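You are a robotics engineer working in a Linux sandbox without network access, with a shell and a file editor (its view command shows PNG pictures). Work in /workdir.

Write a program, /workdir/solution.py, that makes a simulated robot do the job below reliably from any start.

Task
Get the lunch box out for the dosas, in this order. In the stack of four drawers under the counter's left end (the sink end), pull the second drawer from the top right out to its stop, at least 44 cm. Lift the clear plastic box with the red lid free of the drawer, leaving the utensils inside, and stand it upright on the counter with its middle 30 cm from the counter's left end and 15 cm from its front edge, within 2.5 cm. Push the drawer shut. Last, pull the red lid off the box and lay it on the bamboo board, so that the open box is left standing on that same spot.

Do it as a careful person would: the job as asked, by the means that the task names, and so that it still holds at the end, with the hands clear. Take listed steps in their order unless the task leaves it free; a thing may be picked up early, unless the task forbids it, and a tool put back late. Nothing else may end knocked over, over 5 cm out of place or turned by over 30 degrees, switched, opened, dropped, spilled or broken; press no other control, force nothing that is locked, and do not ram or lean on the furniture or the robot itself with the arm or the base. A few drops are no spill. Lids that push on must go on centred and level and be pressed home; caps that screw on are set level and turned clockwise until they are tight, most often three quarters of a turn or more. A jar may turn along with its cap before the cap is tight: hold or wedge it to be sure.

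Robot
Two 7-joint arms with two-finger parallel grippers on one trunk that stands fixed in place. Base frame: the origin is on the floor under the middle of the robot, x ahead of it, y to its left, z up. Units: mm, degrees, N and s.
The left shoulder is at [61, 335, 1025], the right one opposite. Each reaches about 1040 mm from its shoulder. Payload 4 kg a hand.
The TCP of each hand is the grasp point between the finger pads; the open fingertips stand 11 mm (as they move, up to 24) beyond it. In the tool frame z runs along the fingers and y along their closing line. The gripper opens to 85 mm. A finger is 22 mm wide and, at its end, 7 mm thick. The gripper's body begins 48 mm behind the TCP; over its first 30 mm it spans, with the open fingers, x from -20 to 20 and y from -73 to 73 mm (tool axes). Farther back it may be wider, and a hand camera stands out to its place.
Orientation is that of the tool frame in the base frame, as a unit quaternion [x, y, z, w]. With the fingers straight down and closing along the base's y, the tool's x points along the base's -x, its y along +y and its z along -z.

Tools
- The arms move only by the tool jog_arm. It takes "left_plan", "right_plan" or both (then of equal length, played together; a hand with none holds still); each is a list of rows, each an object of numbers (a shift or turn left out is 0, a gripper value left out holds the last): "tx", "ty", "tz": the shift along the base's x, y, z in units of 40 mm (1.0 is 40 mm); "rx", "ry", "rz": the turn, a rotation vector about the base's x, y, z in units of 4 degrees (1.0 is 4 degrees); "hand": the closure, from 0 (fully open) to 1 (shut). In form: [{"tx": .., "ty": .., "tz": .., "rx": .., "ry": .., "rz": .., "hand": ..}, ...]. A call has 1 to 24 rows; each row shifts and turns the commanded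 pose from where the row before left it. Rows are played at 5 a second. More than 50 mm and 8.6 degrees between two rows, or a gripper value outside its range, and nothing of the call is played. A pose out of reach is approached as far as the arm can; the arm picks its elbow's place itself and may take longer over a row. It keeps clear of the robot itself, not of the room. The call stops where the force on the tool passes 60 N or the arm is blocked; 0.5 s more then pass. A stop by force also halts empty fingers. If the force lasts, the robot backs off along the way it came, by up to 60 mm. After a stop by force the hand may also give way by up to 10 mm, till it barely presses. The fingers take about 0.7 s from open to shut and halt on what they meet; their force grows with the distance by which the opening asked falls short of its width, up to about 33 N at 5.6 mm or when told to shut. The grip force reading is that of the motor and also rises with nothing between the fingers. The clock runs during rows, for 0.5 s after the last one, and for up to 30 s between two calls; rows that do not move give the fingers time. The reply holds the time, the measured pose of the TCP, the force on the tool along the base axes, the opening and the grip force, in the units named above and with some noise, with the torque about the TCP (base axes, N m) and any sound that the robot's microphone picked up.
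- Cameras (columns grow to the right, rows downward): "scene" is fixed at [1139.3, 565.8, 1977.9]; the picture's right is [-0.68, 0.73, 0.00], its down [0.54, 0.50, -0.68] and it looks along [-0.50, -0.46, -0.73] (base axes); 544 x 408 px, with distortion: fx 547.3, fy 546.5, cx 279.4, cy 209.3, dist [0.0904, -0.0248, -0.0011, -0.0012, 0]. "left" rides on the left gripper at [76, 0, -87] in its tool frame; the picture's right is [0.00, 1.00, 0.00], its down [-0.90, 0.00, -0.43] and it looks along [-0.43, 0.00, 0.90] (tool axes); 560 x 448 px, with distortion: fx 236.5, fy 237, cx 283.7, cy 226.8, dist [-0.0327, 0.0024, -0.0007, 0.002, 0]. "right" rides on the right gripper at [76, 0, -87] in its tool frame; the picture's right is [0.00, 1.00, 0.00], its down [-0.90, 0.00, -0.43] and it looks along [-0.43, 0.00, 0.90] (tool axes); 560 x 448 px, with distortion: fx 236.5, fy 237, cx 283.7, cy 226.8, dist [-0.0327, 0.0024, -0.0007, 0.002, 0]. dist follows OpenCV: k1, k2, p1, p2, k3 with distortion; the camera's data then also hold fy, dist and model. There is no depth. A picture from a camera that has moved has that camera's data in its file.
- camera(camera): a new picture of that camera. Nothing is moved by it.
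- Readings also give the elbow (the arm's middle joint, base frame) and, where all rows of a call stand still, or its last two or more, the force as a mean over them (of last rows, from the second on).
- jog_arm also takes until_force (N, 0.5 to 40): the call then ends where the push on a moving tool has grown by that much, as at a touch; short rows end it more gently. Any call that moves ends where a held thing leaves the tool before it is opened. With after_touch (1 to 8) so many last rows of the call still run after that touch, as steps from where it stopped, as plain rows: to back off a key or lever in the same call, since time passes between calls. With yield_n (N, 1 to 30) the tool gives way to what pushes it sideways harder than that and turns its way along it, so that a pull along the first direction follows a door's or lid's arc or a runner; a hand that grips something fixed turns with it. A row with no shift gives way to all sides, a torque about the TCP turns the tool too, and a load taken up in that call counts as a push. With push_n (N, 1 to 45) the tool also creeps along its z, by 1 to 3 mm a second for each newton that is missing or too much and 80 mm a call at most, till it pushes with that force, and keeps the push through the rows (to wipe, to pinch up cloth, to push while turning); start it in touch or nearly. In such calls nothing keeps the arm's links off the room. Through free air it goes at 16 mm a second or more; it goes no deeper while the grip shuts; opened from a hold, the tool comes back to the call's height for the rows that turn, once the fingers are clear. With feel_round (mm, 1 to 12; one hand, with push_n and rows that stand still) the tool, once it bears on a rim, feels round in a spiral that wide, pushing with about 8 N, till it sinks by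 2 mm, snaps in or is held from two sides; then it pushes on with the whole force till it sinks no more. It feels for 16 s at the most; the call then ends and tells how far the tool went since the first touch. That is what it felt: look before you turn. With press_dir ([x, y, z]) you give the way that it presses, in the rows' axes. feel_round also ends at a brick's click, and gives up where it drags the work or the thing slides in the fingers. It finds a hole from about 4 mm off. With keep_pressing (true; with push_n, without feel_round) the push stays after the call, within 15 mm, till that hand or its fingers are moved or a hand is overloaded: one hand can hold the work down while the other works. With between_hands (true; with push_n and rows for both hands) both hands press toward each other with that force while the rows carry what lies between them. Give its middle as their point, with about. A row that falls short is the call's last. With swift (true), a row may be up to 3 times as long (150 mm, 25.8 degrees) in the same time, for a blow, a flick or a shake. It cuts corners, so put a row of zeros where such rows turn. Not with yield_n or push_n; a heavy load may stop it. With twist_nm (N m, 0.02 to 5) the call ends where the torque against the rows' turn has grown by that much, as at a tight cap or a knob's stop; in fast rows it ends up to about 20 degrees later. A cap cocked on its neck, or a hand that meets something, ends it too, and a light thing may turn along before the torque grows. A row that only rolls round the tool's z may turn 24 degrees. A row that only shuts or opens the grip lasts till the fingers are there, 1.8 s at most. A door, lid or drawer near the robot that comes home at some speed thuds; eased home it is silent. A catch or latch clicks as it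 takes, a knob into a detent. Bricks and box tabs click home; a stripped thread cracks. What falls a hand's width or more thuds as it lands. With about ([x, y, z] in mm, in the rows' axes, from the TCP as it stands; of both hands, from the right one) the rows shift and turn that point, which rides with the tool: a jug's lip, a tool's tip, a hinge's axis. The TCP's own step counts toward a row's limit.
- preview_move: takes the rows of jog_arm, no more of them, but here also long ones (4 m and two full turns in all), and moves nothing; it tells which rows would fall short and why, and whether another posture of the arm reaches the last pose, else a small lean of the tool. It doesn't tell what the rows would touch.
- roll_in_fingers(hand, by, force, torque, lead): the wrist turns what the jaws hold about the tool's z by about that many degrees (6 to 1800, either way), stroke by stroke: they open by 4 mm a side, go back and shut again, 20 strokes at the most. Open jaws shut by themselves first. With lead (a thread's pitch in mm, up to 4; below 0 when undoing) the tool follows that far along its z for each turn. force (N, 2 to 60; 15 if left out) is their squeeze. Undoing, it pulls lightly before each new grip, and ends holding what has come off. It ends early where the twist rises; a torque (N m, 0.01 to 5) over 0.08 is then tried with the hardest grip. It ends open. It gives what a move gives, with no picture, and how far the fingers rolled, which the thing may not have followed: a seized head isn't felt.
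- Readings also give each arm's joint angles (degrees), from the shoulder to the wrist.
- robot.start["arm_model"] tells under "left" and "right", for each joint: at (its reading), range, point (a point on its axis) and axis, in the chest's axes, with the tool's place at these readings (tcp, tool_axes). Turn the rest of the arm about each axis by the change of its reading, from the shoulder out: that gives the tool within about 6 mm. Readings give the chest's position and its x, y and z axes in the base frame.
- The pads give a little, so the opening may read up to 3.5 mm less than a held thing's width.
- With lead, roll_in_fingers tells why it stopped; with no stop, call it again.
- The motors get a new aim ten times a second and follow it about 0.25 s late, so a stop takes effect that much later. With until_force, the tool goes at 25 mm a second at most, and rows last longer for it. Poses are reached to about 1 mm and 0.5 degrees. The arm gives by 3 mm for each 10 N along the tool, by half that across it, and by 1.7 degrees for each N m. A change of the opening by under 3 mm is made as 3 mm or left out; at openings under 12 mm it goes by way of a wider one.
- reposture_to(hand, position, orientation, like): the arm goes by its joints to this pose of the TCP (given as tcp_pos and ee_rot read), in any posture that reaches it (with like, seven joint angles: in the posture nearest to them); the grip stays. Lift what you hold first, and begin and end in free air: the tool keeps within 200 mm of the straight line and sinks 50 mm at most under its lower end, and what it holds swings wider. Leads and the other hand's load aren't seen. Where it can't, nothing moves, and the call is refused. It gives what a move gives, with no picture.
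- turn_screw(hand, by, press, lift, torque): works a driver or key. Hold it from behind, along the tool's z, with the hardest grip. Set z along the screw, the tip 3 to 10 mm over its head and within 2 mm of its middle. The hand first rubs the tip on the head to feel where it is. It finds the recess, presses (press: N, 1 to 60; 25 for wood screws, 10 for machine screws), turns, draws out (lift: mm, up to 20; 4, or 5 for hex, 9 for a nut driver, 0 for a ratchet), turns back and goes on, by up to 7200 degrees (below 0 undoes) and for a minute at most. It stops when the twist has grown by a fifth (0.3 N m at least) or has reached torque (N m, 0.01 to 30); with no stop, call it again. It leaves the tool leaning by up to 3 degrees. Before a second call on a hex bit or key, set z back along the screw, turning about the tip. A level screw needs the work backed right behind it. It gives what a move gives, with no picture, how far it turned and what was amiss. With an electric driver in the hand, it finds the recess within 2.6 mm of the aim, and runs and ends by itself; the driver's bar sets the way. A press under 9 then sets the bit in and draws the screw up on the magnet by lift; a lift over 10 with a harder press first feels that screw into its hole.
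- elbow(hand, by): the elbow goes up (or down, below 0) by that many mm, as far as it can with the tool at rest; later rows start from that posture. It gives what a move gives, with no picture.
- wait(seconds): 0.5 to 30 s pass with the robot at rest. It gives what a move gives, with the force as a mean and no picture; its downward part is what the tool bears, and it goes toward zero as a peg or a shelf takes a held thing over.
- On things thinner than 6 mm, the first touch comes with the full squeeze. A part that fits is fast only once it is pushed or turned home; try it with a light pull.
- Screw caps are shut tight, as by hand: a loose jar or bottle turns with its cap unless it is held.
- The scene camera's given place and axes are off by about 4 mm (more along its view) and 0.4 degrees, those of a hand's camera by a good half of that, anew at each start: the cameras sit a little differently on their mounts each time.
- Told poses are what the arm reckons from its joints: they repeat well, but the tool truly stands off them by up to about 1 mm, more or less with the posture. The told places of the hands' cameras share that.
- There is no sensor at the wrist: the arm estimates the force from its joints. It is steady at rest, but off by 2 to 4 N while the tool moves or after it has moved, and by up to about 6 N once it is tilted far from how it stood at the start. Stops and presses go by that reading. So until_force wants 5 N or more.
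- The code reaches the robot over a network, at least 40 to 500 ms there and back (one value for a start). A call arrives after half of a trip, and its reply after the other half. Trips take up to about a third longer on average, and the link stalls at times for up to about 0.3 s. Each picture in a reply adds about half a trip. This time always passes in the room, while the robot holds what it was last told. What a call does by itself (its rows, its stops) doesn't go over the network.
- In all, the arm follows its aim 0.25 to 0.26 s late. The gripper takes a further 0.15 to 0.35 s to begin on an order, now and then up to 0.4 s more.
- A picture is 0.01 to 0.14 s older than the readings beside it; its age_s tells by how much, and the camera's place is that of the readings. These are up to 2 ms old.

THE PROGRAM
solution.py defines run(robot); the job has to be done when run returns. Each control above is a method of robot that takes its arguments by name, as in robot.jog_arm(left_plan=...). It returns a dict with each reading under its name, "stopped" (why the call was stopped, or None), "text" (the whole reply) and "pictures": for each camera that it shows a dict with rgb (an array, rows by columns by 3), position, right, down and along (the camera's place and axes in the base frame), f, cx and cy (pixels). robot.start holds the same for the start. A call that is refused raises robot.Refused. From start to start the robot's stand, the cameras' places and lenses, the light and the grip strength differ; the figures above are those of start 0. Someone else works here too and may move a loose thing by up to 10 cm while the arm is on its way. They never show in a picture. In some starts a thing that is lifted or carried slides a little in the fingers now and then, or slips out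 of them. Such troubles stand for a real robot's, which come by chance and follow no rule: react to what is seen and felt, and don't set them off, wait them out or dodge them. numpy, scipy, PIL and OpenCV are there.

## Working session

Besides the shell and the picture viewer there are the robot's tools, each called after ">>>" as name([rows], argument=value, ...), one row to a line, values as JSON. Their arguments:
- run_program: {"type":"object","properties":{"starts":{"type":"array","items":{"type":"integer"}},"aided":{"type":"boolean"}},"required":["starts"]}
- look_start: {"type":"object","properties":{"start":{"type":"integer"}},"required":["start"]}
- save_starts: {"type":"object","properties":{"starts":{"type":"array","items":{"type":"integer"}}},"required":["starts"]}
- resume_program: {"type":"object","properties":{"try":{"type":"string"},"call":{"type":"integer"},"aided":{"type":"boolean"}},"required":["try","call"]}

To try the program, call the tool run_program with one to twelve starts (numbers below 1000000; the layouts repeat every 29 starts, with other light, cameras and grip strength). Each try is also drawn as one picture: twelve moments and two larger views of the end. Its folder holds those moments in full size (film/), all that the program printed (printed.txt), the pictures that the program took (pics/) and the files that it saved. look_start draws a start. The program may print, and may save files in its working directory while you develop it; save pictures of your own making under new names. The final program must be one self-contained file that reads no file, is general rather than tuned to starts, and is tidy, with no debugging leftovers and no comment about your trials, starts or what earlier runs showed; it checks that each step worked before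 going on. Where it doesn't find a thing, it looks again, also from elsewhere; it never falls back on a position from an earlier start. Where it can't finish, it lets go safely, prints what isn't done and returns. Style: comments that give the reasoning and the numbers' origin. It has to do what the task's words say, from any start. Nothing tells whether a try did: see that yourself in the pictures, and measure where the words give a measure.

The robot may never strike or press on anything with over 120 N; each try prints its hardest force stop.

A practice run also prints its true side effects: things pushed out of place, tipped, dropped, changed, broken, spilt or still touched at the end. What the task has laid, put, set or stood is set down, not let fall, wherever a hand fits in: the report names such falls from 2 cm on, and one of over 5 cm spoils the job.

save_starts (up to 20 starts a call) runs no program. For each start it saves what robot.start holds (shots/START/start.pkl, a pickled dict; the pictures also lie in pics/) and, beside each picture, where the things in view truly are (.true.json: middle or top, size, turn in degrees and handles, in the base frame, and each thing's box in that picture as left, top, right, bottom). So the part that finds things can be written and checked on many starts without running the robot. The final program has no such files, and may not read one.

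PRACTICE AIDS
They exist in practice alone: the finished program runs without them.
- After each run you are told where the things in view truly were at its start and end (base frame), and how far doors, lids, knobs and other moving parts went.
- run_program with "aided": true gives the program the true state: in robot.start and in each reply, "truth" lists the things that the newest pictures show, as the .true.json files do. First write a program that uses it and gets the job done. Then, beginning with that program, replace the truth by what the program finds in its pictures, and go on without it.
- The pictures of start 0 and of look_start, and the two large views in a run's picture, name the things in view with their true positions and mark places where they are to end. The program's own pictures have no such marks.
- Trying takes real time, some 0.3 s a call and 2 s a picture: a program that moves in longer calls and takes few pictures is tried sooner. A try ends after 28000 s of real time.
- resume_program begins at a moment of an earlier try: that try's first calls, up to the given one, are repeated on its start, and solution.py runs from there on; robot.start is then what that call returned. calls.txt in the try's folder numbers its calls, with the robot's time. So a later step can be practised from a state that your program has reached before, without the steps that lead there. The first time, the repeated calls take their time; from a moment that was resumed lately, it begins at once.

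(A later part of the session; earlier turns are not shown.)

View /tmp/a.png

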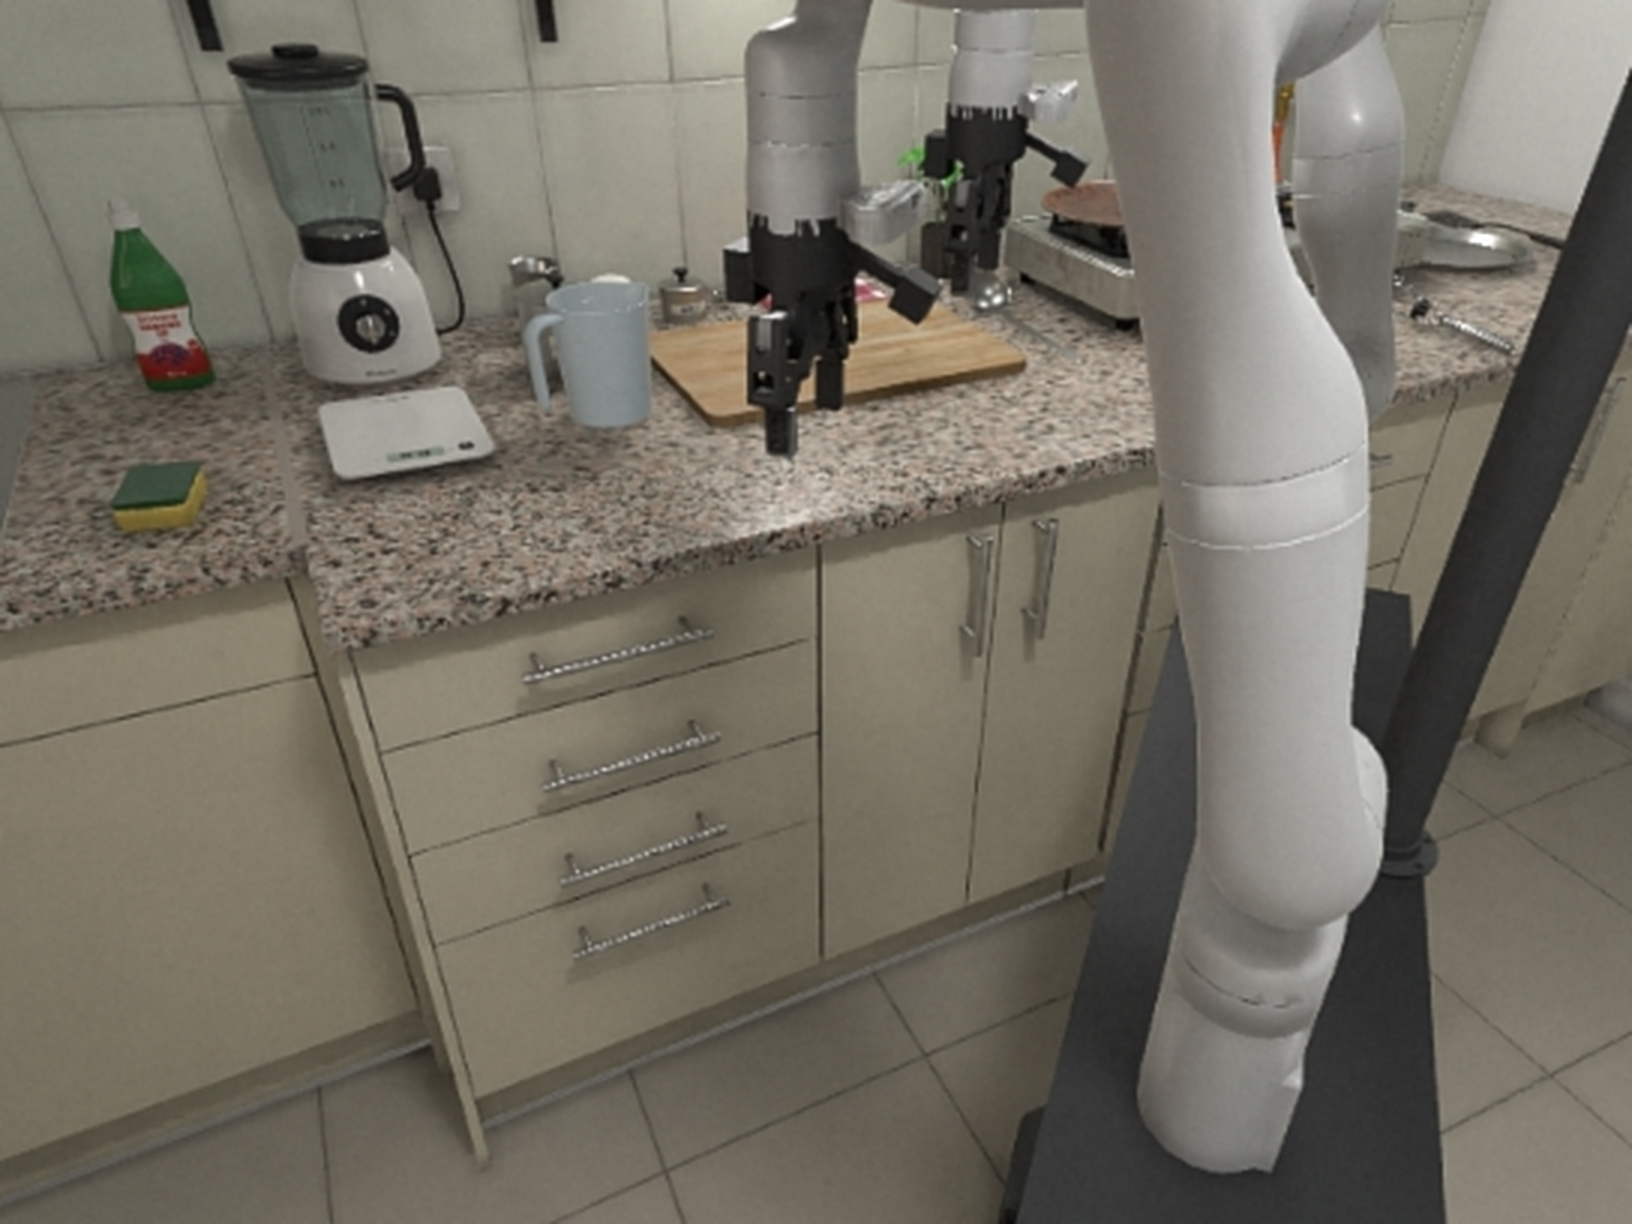

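View /tmp/b.png

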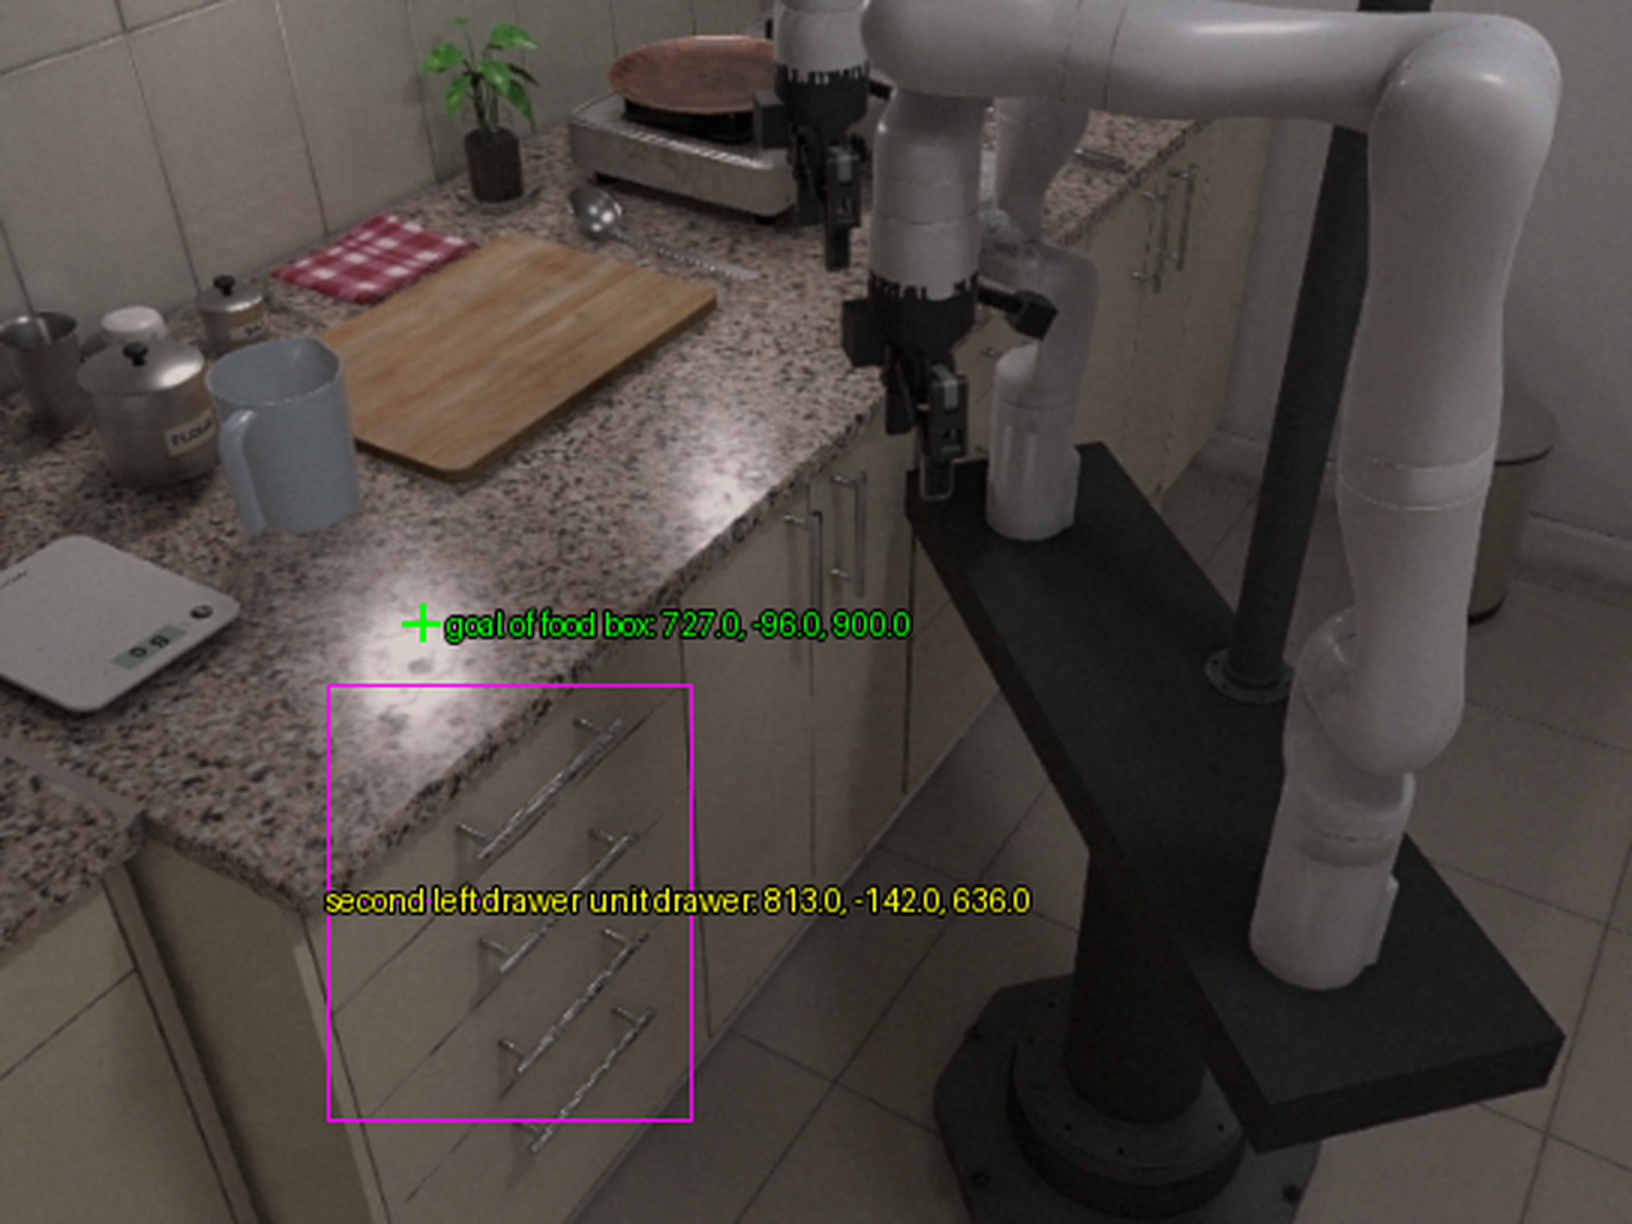

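```bash
mkdir -p /workdir/dev; cd /workdir; cat > dev/lib0.py <<'E'
import numpy as np, cv2, pickle, json
from scipy.spatial.transform import Rotation as Rot
EZ=np.array([0,0,1.])
def unit(v):
    v=np.asarray(v,float); return v/np.linalg.norm(v)
def frame(z,x):
    z=unit(z); x=unit(np.asarray(x,float)-np.dot(x,z)*z); return np.c_[x,np.cross(z,x),z]
class B:
    def __init__(s,robot):
        s.r=robot; s.last=robot.start; s.n=0
    def pose(s,h):
        return np.array(s.last[h+'_tcp_pos'],float), Rot.from_quat(s.last[h+'_ee_rot']).as_matrix()
    def note(s,r,h,tag=''):
        s.last=r
        print(tag,'t',r['time'],h,r[h+'_tcp_pos'],'F',r[h+'_ft_force'],'T',r[h+'_torque'],'w',r[h+'_gripper_width'],r[h+'_grip_force'],'q',r[h+'_joint angles'],'el',r[h+'_elbow'],'STOP',r['stopped'], [k for k in r.get('pictures',{})])
        extra=[l for l in r['text'].split('\n') if not l.startswith(('left_','right_','chest','time'))]
        if extra: print('    ',extra)
        return r
    def rows(s,h,p,R=None,step=45,turn=8,hand=None):
        p0,R0=s.pose(h)
        d=np.asarray(p,float)-p0
        w=np.zeros(3) if R is None else np.degrees(Rot.from_matrix(R@R0.T).as_rotvec())
        n=max(1,int(np.ceil(max(np.linalg.norm(d)/step,np.linalg.norm(w)/turn))))
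        row=dict(zip(('tx','ty','tz','rx','ry','rz'),map(float,np.r_[d/n/40,w/n/4])))
        if hand is not None: row['hand']=hand
        return [dict(row) for _ in range(n)]
    def jog(s,h,rows,tag='',**k):
        return s.note(s.r.jog_arm(**{h+'_plan':rows},**k),h,tag)
    def move(s,h,p,R=None,step=45,turn=8,hand=None,tag='',**k):
        rows=s.rows(h,p,R,step,turn,hand)
        for i in range(0,len(rows),24):
            r=s.jog(h,rows[i:i+24],tag,**k)
            if r['stopped']: break
        return r
    def grip(s,h,c,tag='grip'):
        return s.jog(h,[{'hand':c}],tag)
    def preview(s,h,p,R=None):
        r=s.r.preview_move(**{h+'_plan':s.rows(h,p,R)[:24]}); print('preview',r['text']); return r
    def shot(s,c,name=None):
        r=s.r.camera(camera=c); 
        if name:
            pickle.dump(r,open(name+'.pkl','wb'))
        return r
def truth(r):
    return {t['name']:t for t in r.get('truth',[])}
E
cat dev/lib0.py > solution.py; cat >> solution.py <<'E'
def run(robot):
    b=B(robot)
    print(robot.start['truth'])
    T=truth(robot.start)['second left drawer unit drawer']
    H=np.array(T['handles'][0]); n=H-np.array(T['centre']); n[2]=0; n=unit(n); u=np.cross(EZ,n)
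    O=H-270*u-3*n; O[2]=0
    P=lambda a,c,z: O+a*u+c*n+z*EZ
    print(O,u,n)
    # top view of the corner
    b.move('left',P(150,120,1130),frame(-EZ,n),tag='top')
    r=b.shot('left','top'); print(r.keys()); print(r['text'])
    th=np.radians(30); z=-n*np.cos(th)-EZ*np.sin(th)
    R=frame(z,u)
    b.preview('left',H-z*200,R)
    b.move('left',H-z*250,R,tag='front')
    b.shot('left','front')
    b.move('left',H-z*100,R,hand=0.5,tag='near')
    b.shot('left','near'); b.shot('scene')
    b.move('left',H-z*5,R,step=20,tag='at')
    b.shot('left','at')
    b.grip('left',1)
    b.shot('left','shut')
    for i in range(10):
        p,_=b.pose('left')
        r=b.move('left',p+n*50,step=17,tag='pull',yield_n=8)
        print(truth(r).get('second left drawer unit drawer',{}).get('now'))
        if r['stopped']: break
    b.shot('scene','open_scene'); 
    b.move('right',P(350,250,1050),frame(-EZ,u),tag='look')
    r=b.shot('right','inside'); print(r['truth'])
E
```

```text
(no output)
```

>>> run_program(starts=[2], aided=true)

```text
start 2: the program ran to its end; ended at 29 s after 25 calls; force stops 0; side effects: unit1 drawer3 is still touched; tiffin box was dragged, not carried; picture: runs/004_start2/film.png
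truly, at the start (base frame, mm): second left drawer unit drawer middle [864.0, -98.0, 636.0], slid to 0.0 (shut 0.0, open 475.0); counter front strip top [280.0, -566.0, 900.0], turned -133.0 degrees
truly, at the end (base frame, mm): second left drawer unit drawer middle [515.0, 223.0, 636.0], slid to 475.0 (shut 0.0, open 475.0); food box middle [494.0, 324.0, 647.0], turned -133.0 degrees; counter front strip top [280.0, -566.0, 900.0], turned -133.0 degrees; lid middle [494.0, 324.0, 676.0], turned -133.0 degrees; flour scoop middle [582.0, 230.0, 637.0], turned -139.0 degrees; silicone spatula middle [439.0, 104.0, 623.0], turned -43.0 degrees
truly, parts that move: second left drawer unit drawer slides from 0 (shut) to 475 (open) mm: 0 at the start, 0 to 475 on the way, 475 at the end; top left drawer unit drawer slides from 0 (shut) to 475 (open) mm: 0 at the start, 0 to 0 on the way, 0 at the end; third left drawer unit drawer slides from 0 (shut) to 475 (open) mm: 0 at the start, 0 to 0 on the way, 0 at the end; left pan cupboard door turns from 0 (shut) to 108 (open) degrees: 0 at the start, 0 to 0 on the way, 0 at the end
.8] el [90.9, 715.1, 856.9] STOP None []
     ["left joints allow a turn about the tool's z of: [130.0, -260.0]"]
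300.0
pull t 21.7 left [423.1, 307.8, 655.1] F [3.4, -0.1, -0.3] T [-0.41, 0.1, -0.64] w 11.7 42.9 q [-92.0, 109.1, -47.6, 130.5, 162.6, 16.6, 57.1] el [39.1, 728.9, 891.0] STOP None []
     ["left joints allow a turn about the tool's z of: [130.0, -280.0]"]
350.1
pull t 22.9 left [386.5, 341.2, 655.2] F [4.8, 1.2, 1.1] T [-0.16, 0.36, -0.85] w 11.7 42.8 q [-98.7, 103.4, -42.3, 130.3, 162.9, 7.5, 59.3] el [-8.9, 735.2, 931.9] STOP None []
     ["left joints allow a turn about the tool's z of: [120.0, -300.0]"]
399.7
pull t 24.1 left [349.5, 375.7, 655.3] F [4.2, 0.6, 0.3] T [-0.03, -0.04, -0.45] w 11.7 42.5 q [-104.2, 97.3, -37.4, 128.6, 163.6, -2.7, 61.4] el [-49.1, 732.8, 974.9] STOP None []
     ["left joints allow a turn about the tool's z of: [120.0, -300.0]"]
450.1
pull t 25.1 left [331.0, 392.6, 655.3] F [15.8, -5.7, -0.6] T [-0.04, 0.18, -0.72] w 11.7 43.0 q [-106.6, 94.5, -35.0, 127.2, 164.1, -8.2, 62.4] el [-66.0, 730.0, 996.1] STOP None []
     ["left hand out of reach, approached as far as the arm can: row 2 (row 2: the arm would meet the robot's body; short by 3.0 mm and 0.0 degrees)", "left joints allow a turn about the tool's z of: [120.0, -300.0]"]
475.0
look t 28.5 right [449.0, 175.3, 1051.2] F [-0.9, 2.7, -0.8] T [-0.35, -0.2, 0.12] w 85.2 0.1 q [44.8, 56.6, -48.7, 21.8, 41.3, 107.8, 165.5] el [312.0, -90.0, 1260.8] STOP None []
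     ["right joints allow a turn about the tool's z of: [350.0, -10.0]"]
[{'name': 'second left drawer unit drawer', 'centre': [515.0, 223.0, 636.0], 'handles': [[334.0, 390.0, 653.0]], 'moves': 'slides', 'axis': [-0.74, 0.68, 0.0], 'now': 475.0, 'shut_open': [0.0, 475.0]}, {'name': 'food box', 'centre': [494.0, 324.0, 647.0], 'size': [162.0, 90.0, 61.0], 'yaw': -133.0, 'tilt': 0, 'foot_top_z': [617.0, 677.0]}, {'name': 'counter front strip', 'top': [280.0, -566.0, 900.0], 'size': [1920.0, 230.0], 'yaw': -133.0}, {'name': 'lid', 'centre': [494.0, 324.0, 676.0], 'size': [170.0, 98.0, 17.0], 'yaw': -133.0, 'tilt': 0, 'foot_top_z': [668.0, 684.0]}, {'name': 'flour scoop', 'centre': [582.0, 230.0, 637.0], 'size': [219.0, 75.0, 41.0], 'yaw': -139.0, 'tilt': 0, 'foot_top_z': [617.0, 658.0], 'handles': [[534.0, 186.0, 641.0]]}, {'name': 'silicone spatula', 'centre': [439.0, 104.0, 623.0], 'size': [266.0, 54.0, 13.0], 'yaw': -43.0, 'tilt': 0, 'foot_top_z': [616.0, 630.0], 'handles': [[403.0, 137.0, 624.0]]}]
```

View /workdir/runs/004_start2/film.png

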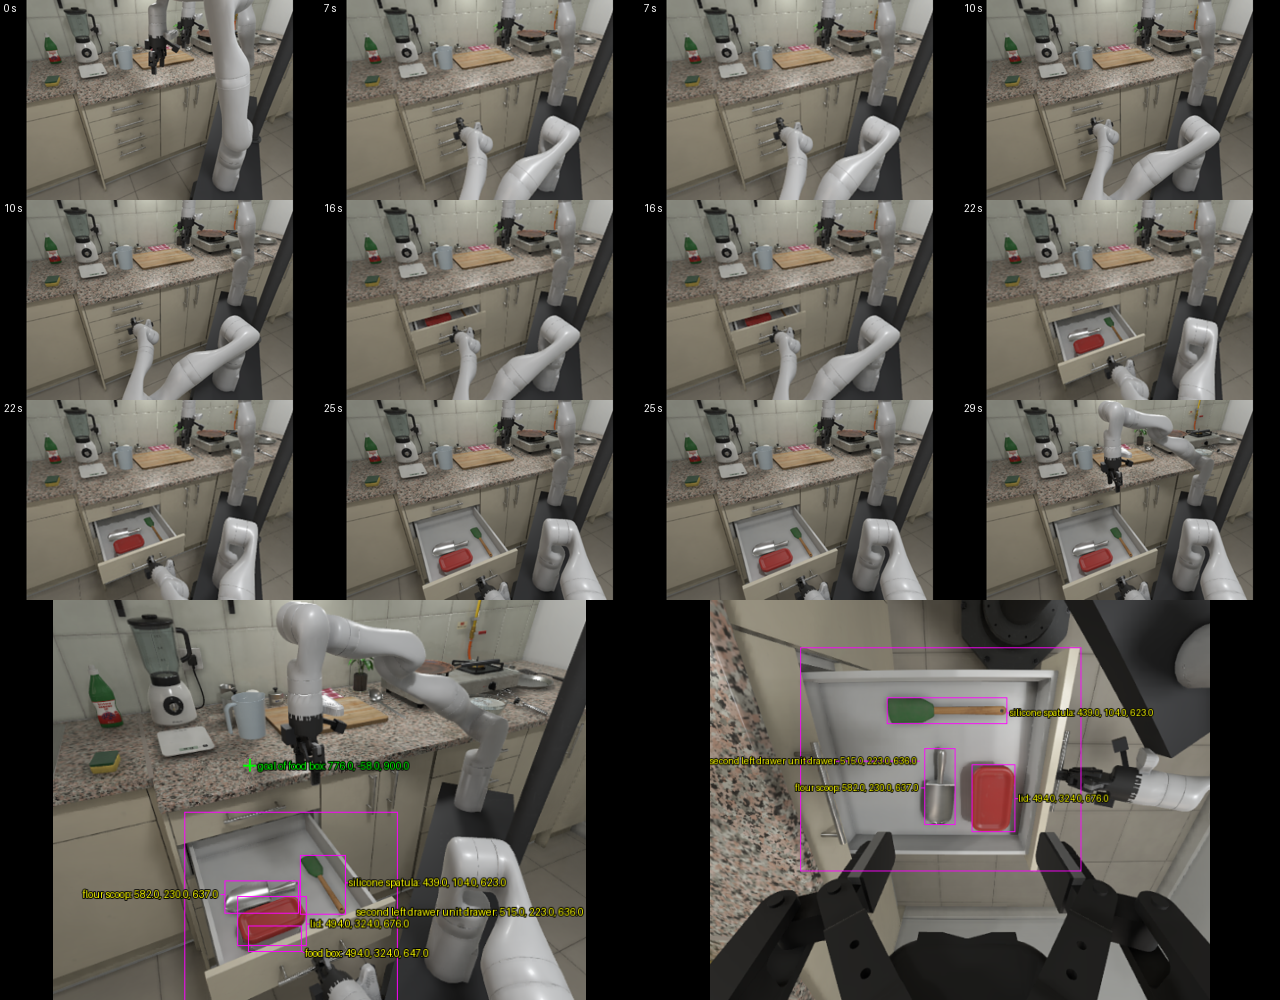

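```bash
cd /workdir; ls -R runs/004_start2; cut -c1-330 runs/004_start2/printed.txt; cat runs/004_start2/calls.txt | cut -c1-200 | head -30
```

```text
runs/004_start2:
at.pkl
calls.txt
film
film.png
front.pkl
inside.pkl
near.pkl
open_scene.pkl
pics
printed.txt
shut.pkl
solution.py
top.pkl

runs/004_start2/film:
00_0s.png
01_7s.png
02_7s.png
03_10s.png
04_10s.png
05_16s.png
06_16s.png
07_22s.png
08_22s.png
09_25s.png
10_25s.png
11_29s.png

runs/004_start2/pics:
000_left.json
000_left.png
000_right.json
000_right.png
000_scene.json
000_scene.png
002_left.json
002_left.png
006_left.json
006_left.png
008_left.json
008_left.png
009_scene.json
009_scene.png
011_left.json
011_left.png
013_left.json
013_left.png
026_scene.json
026_scene.png
028_right.json
028_right.png
[{'name': 'second left drawer unit drawer', 'centre': [864.0, -98.0, 636.0], 'handles': [[684.0, 68.0, 653.0]], 'moves': 'slides', 'axis': [-0.74, 0.68, 0.0], 'now': 0.0, 'shut_open': [0.0, 475.0]}, {'name': 'counter front strip', 'top': [280.0, -566.0, 900.0], 'size': [1920.0, 230.0], 'yaw': -133.0}]
[869.24936178 264.44763669   0.        ] [-0.67794079 -0.73511651  0.        ] [-0.73511651  0.67794079  0.        ]
top t 2.9 left [608.7, 213.0, 1131.1] F [-2.5, 1.9, -0.1] T [-0.14, -0.09, 0.07] w 85.2 0.0 q [-5.7, 51.9, -85.0, 35.3, 62.1, 117.6, 175.6] el [384.1, 373.8, 1290.0] STOP None []
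     ['left hand out of reach, approached as far as the arm can: row 5 (row 5: joint 6, 7 at its end (1 is at the shoulder); short by 31.0 mm and 5.0 degrees)', "left joints allow a turn about the tool's z of: [0.0, -360.0]"]
dict_keys(['stopped', 'text', 'taken', 'truth', 'pictures'])
taken
preview every row is in reach
front t 7.5 left [524.7, 214.6, 778.9] F [-0.1, 1.4, 0.1] T [-0.1, -0.03, -0.36] w 85.2 0.1 q [-63.1, 108.3, -78.9, 135.1, 148.5, 46.0, 45.5] el [232.0, 693.1, 898.0] STOP None []
     ["left joints allow a turn about the tool's z of: [160.0, -240.0]"]
near t 9.6 left [619.9, 126.4, 702.0] F [0.5, 1.2, -0.3] T [-0.16, -0.04, -0.47] w 42.9 0.0 q [-45.1, 117.8, -80.2, 114.3, 156.2, 42.7, 46.0] el [317.0, 602.9, 834.1] STOP None []
     ["left joints allow a turn about the tool's z of: [160.0, -230.0]"]
at t 11.4 left [681.6, 70.3, 655.1] F [-1.6, 1.7, 1.6] T [-0.04, -0.03, -0.31] w 42.9 0.1 q [-33.4, 120.6, -83.1, 97.8, 157.7, 36.3, 46.5] el [359.1, 539.9, 816.2] STOP None []
     ["left joints allow a turn about the tool's z of: [160.0, -230.0]"]
grip t 13.2 left [681.2, 70.7, 655.0] F [-1.0, 2.8, 1.1] T [-0.07, 0.21, -0.45] w 11.7 42.3 q [-33.4, 120.6, -83.1, 97.9, 157.6, 36.4, 46.5] el [359.1, 539.9, 816.2] STOP None []
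     ["left joints allow a turn about the tool's z of: [160.0, -230.0]"]
pull t 14.5 left [644.8, 104.0, 655.2] F [5.3, -0.8, 1.2] T [0.01, 0.45, -0.82] w 11.7 42.4 q [-41.1, 121.9, -79.5, 105.4, 159.4, 37.8, 47.0] el [325.1, 575.0, 808.0] STOP None []
     ["left joints allow a turn about the tool's z of: [160.0, -230.0]"]
49.3
pull t 15.7 left [607.5, 138.5, 655.1] F [1.2, 1.0, -0.5] T [-0.33, 0.06, -0.72] w 11.7 42.7 q [-49.3, 122.4, -75.2, 112.3, 160.6, 38.2, 48.0] el [286.0, 608.9, 805.0] STOP None []
     ["left joints allow a turn about the tool's z of: [150.0, -230.0]"]
100.0
pull t 16.9 left [570.6, 171.9, 655.3] F [3.6, -1.5, -1.3] T [-0.36, 0.08, -0.55] w 11.7 42.3 q [-57.9, 122.0, -70.2, 118.1, 161.4, 37.1, 49.2] el [242.9, 639.9, 807.1] STOP None []
     ["left joints allow a turn about the tool's z of: [150.0, -230.0]"]
149.8
pull t 18.1 left [533.7, 206.0, 655.2] F [5.8, -1.7, -0.8] T [-0.38, 0.23, -0.77] w 11.7 42.3 q [-66.7, 120.6, -64.7, 122.9, 161.9, 34.6, 50.8] el [196.1, 669.1, 816.1] STOP None []
     ["left joints allow a turn about the tool's z of: [140.0, -240.0]"]
199.8
pull t 19.3 left [497.3, 239.7, 655.2] F [4.2, -1.3, -1.4] T [-0.43, -0.05, -0.63] w 11.7 43.7 q [-75.5, 118.0, -59.0, 126.8, 162.2, 30.5, 52.6] el [144.9, 694.1, 831.9] STOP None []
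     ["left joints allow a turn about the tool's z of: [140.0, -240.0]"]
249.6
pull t 20.5 left [460.2, 273.9, 655.4] F [3.7, 0.5, -0.2] T [-0.38, 0.26, -0.67] w 11.7 42.8 q [-84.2, 114.2, -53.2, 129.3, 162.5, 24.4, 54.8] el [90.9, 715.1, 856.9] STOP None []
     ["left joints allow a turn about the tool's z of: [130.0, -260.0]"]
300.0
pull t 21.7 left [423.1, 307.8, 655.1] F [3.4, -0.1, -0.3] T [-0.41, 0.1, -0.64] w 11.7 42.9 q [-92.0, 109.1, -47.6, 130.5, 162.6, 16.6, 57.1] el [39.1, 728.9, 891.0] STOP None []
     ["left joints allow a turn about the tool's z of: [130.0, -280.0]"]
350.1
pull t 22.9 left [386.5, 341.2, 655.2] F [4.8, 1.2, 1.1] T [-0.16, 0.36, -0.85] w 11.7 42.8 q [-98.7, 103.4, -42.3, 130.3, 162.9, 7.5, 59.3] el [-8.9, 735.2, 931.9] STOP None []
     ["left joints allow a turn about the tool's z of: [120.0, -300.0]"]
399.7
pull t 24.1 left [349.5, 375.7, 655.3] F [4.2, 0.6, 0.3] T [-0.03, -0.04, -0.45] w 11.7 42.5 q [-104.2, 97.3, -37.4, 128.6, 163.6, -2.7, 61.4] el [-49.1, 732.8, 974.9] STOP None []
     ["left joints allow a turn about the tool's z of: [120.0, -300.0]"]
450.1
pull t 25.1 left [331.0, 392.6, 655.3] F [15.8, -5.7, -0.6] T [-0.04, 0.18, -0.72] w 11.7 43.0 q [-106.6, 94.5, -35.0, 127.2, 164.1, -8.2, 62.4] el [-66.0, 730.0, 996.1] STOP None []
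     ["left hand out of reach, approached as far as the arm can: row 2 (row 2: the arm would meet the robot's body; short by 3.0 mm and 0.0 degrees)", "left joints allow a turn about the tool's z of: [120.0, -300.0]"]
475.0
look t 28.5 right [449.0, 175.3, 1051.2] F [-0.9, 2.7, -0.8] T [-0.35, -0.2, 0.12] w 85.2 0.1 q [44.8, 56.6, -48.7, 21.8, 41.3, 107.8, 165.5] el [312.0, -90.0, 1260.8] STOP None []
     ["right joints allow a turn about the tool's z of: [350.0, -10.0]"]
[{'name': 'second left drawer unit drawer', 'centre': [515.0, 223.0, 636.0], 'handles': [[334.0, 390.0, 653.0]], 'moves': 'slides', 'axis': [-0.74, 0.68, 0.0], 'now': 475.0, 'shut_open': [0.0, 475.0]}, {'name': 'food box', 'centre': [494.0, 324.0, 647.0], 'size': [162.0, 90.0, 61.0], 'yaw': -133.0, 'tilt': 0, 'foot_top_z': [617.
1 2.9 s jog_arm
2 3.0 s camera
3 3.2 s preview_move
4 7.5 s jog_arm
5 7.6 s camera
6 9.6 s jog_arm
7 9.6 s camera
8 9.8 s camera
9 11.4 s jog_arm
10 11.5 s camera
11 13.2 s jog_arm
12 13.3 s camera
13 14.5 s jog_arm
14 15.7 s jog_arm
15 16.9 s jog_arm
16 18.1 s jog_arm
17 19.3 s jog_arm
18 20.5 s jog_arm
19 21.7 s jog_arm
20 22.9 s jog_arm
21 24.1 s jog_arm
22 25.1 s jog_arm
23 25.1 s camera
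24 28.5 s jog_arm
25 28.6 s camera
```

```bash
cd /workdir; python3 -c "
from PIL import Image
d='runs/004_start2/pics/'
Image.open(d+'028_right.png').crop((200,130,400,290)).resize((1400,1120),Image.LANCZOS).save('/tmp/a.png')
M=Image.new('RGB',(560*3,448*2))
for i,n in enumerate(['002_left','006_left','008_left','011_left','013_left','026_scene']):
    M.paste(Image.open(d+n+'.png'),(560*(i%3),448*(i//3)))
M.save('/tmp/b.png')
"
```

```text
(no output)
```

View /tmp/a.png

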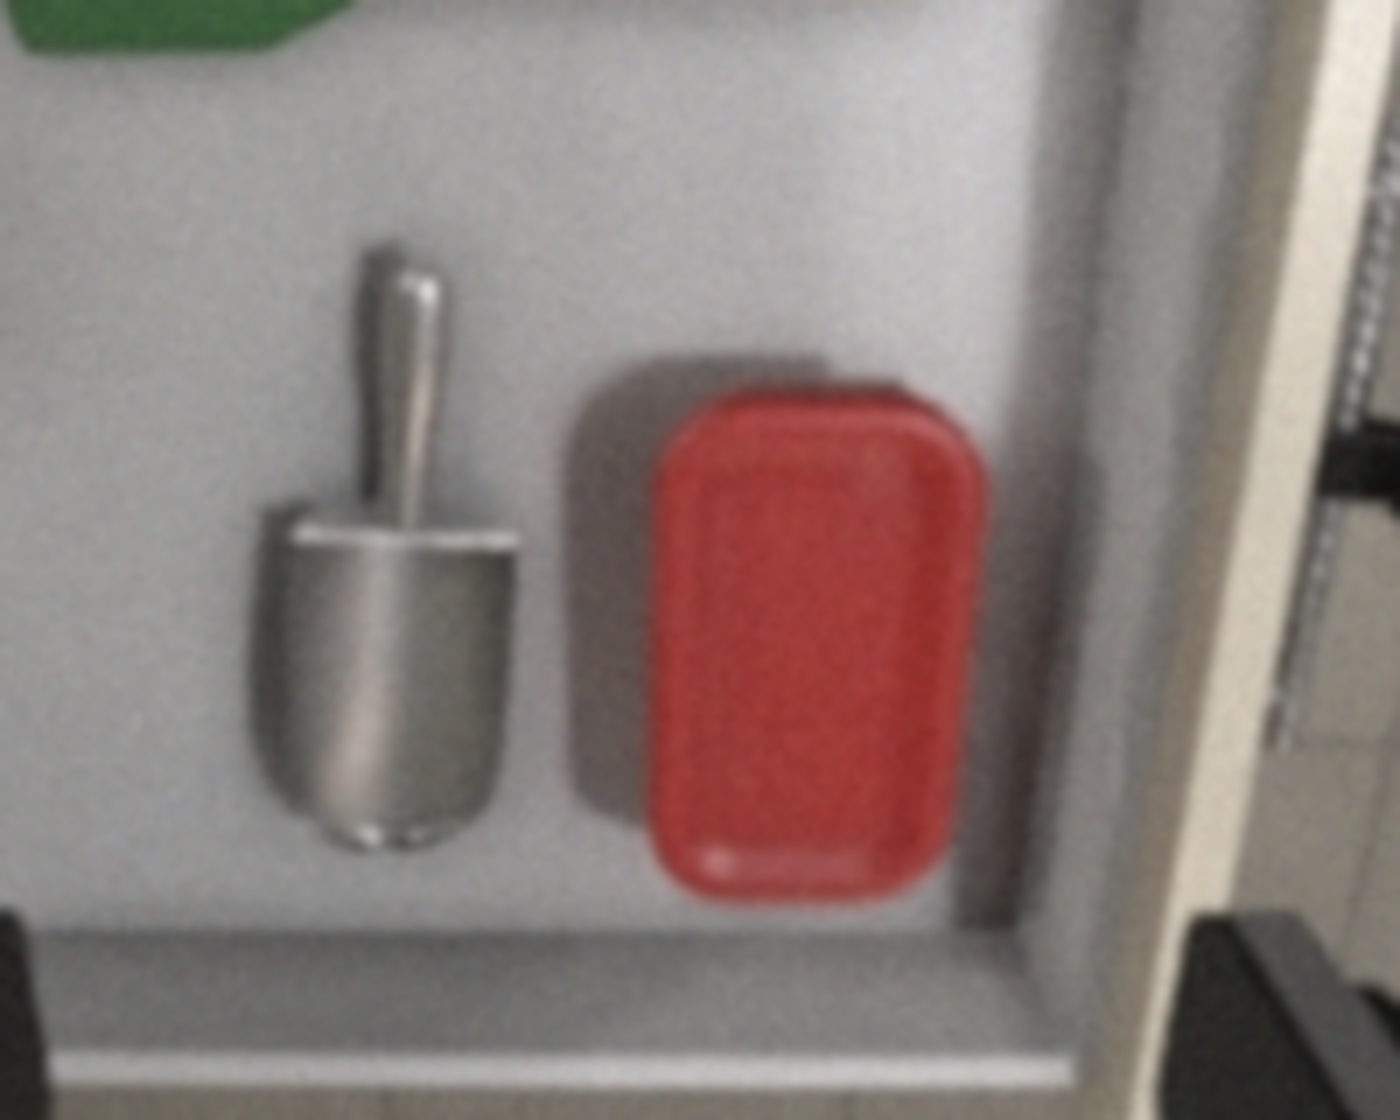

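View /tmp/b.png

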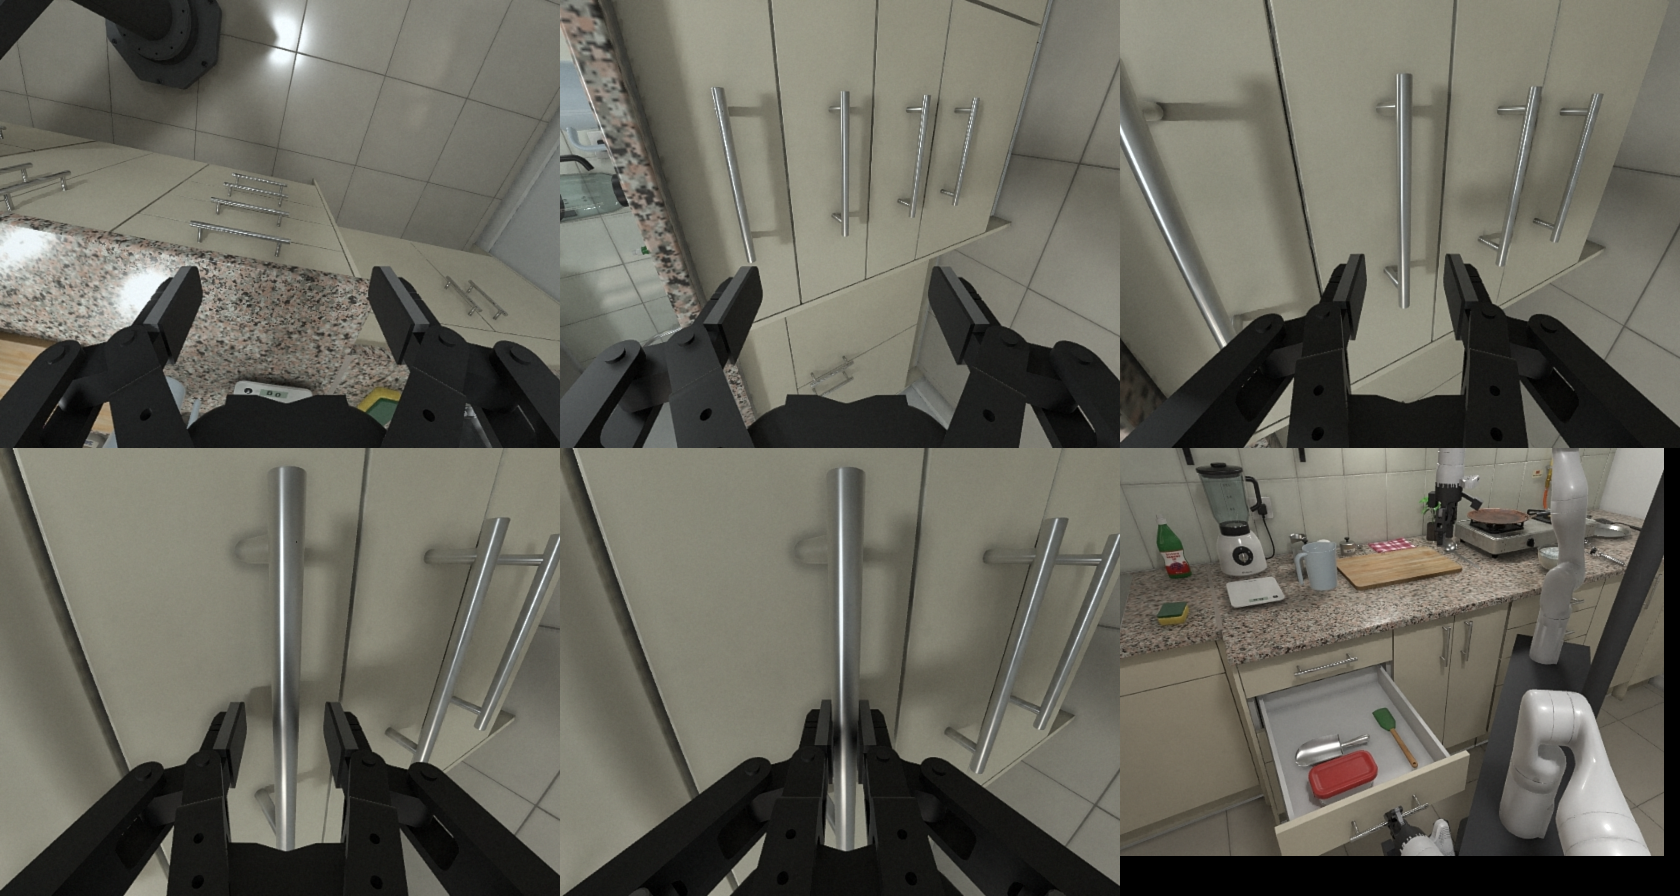

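```bash
cd /workdir; cat dev/lib0.py > solution.py; cat >> solution.py <<'E'
def run(robot):
    b=B(robot)
    T=truth(robot.start)['second left drawer unit drawer']
    H=np.array(T['handles'][0]); n=H-np.array(T['centre']); n[2]=0; n=unit(n); u=np.cross(EZ,n)
    O=H-270*u-3*n; O[2]=0
    P=lambda a,c,z: O+a*u+c*n+z*EZ
    th=np.radians(30); z=-n*np.cos(th)-EZ*np.sin(th)
    R=frame(z,u)
    b.move('left',H-z*250,R,tag='front')
    b.shot('left')
    b.move('left',H-z*100,R,hand=0.5,tag='near')
    b.shot('left')
    b.move('left',H-z*5,R,step=20,tag='at')
    b.grip('left',1)
    p,_=b.pose('left')
    b.move('left',p+n*440,step=20,tag='pull',yield_n=8)
    b.move('left',p+n*490,step=10,tag='pull',until_force=15)
    b.move('right',P(400,250,1020),frame(-EZ,u),tag='look')
    r=b.shot('right')
    for t in r['truth']:
        c=np.array(t.get('centre',t.get('top')))-O
        print('TRUTH',t['name'],np.round([c@u,c@n,c[2]]),t.get('size'),t.get('now'),t.get('yaw',0)-np.degrees(np.arctan2(u[1],u[0])).round(1))
E
```

```text
(no output)
```

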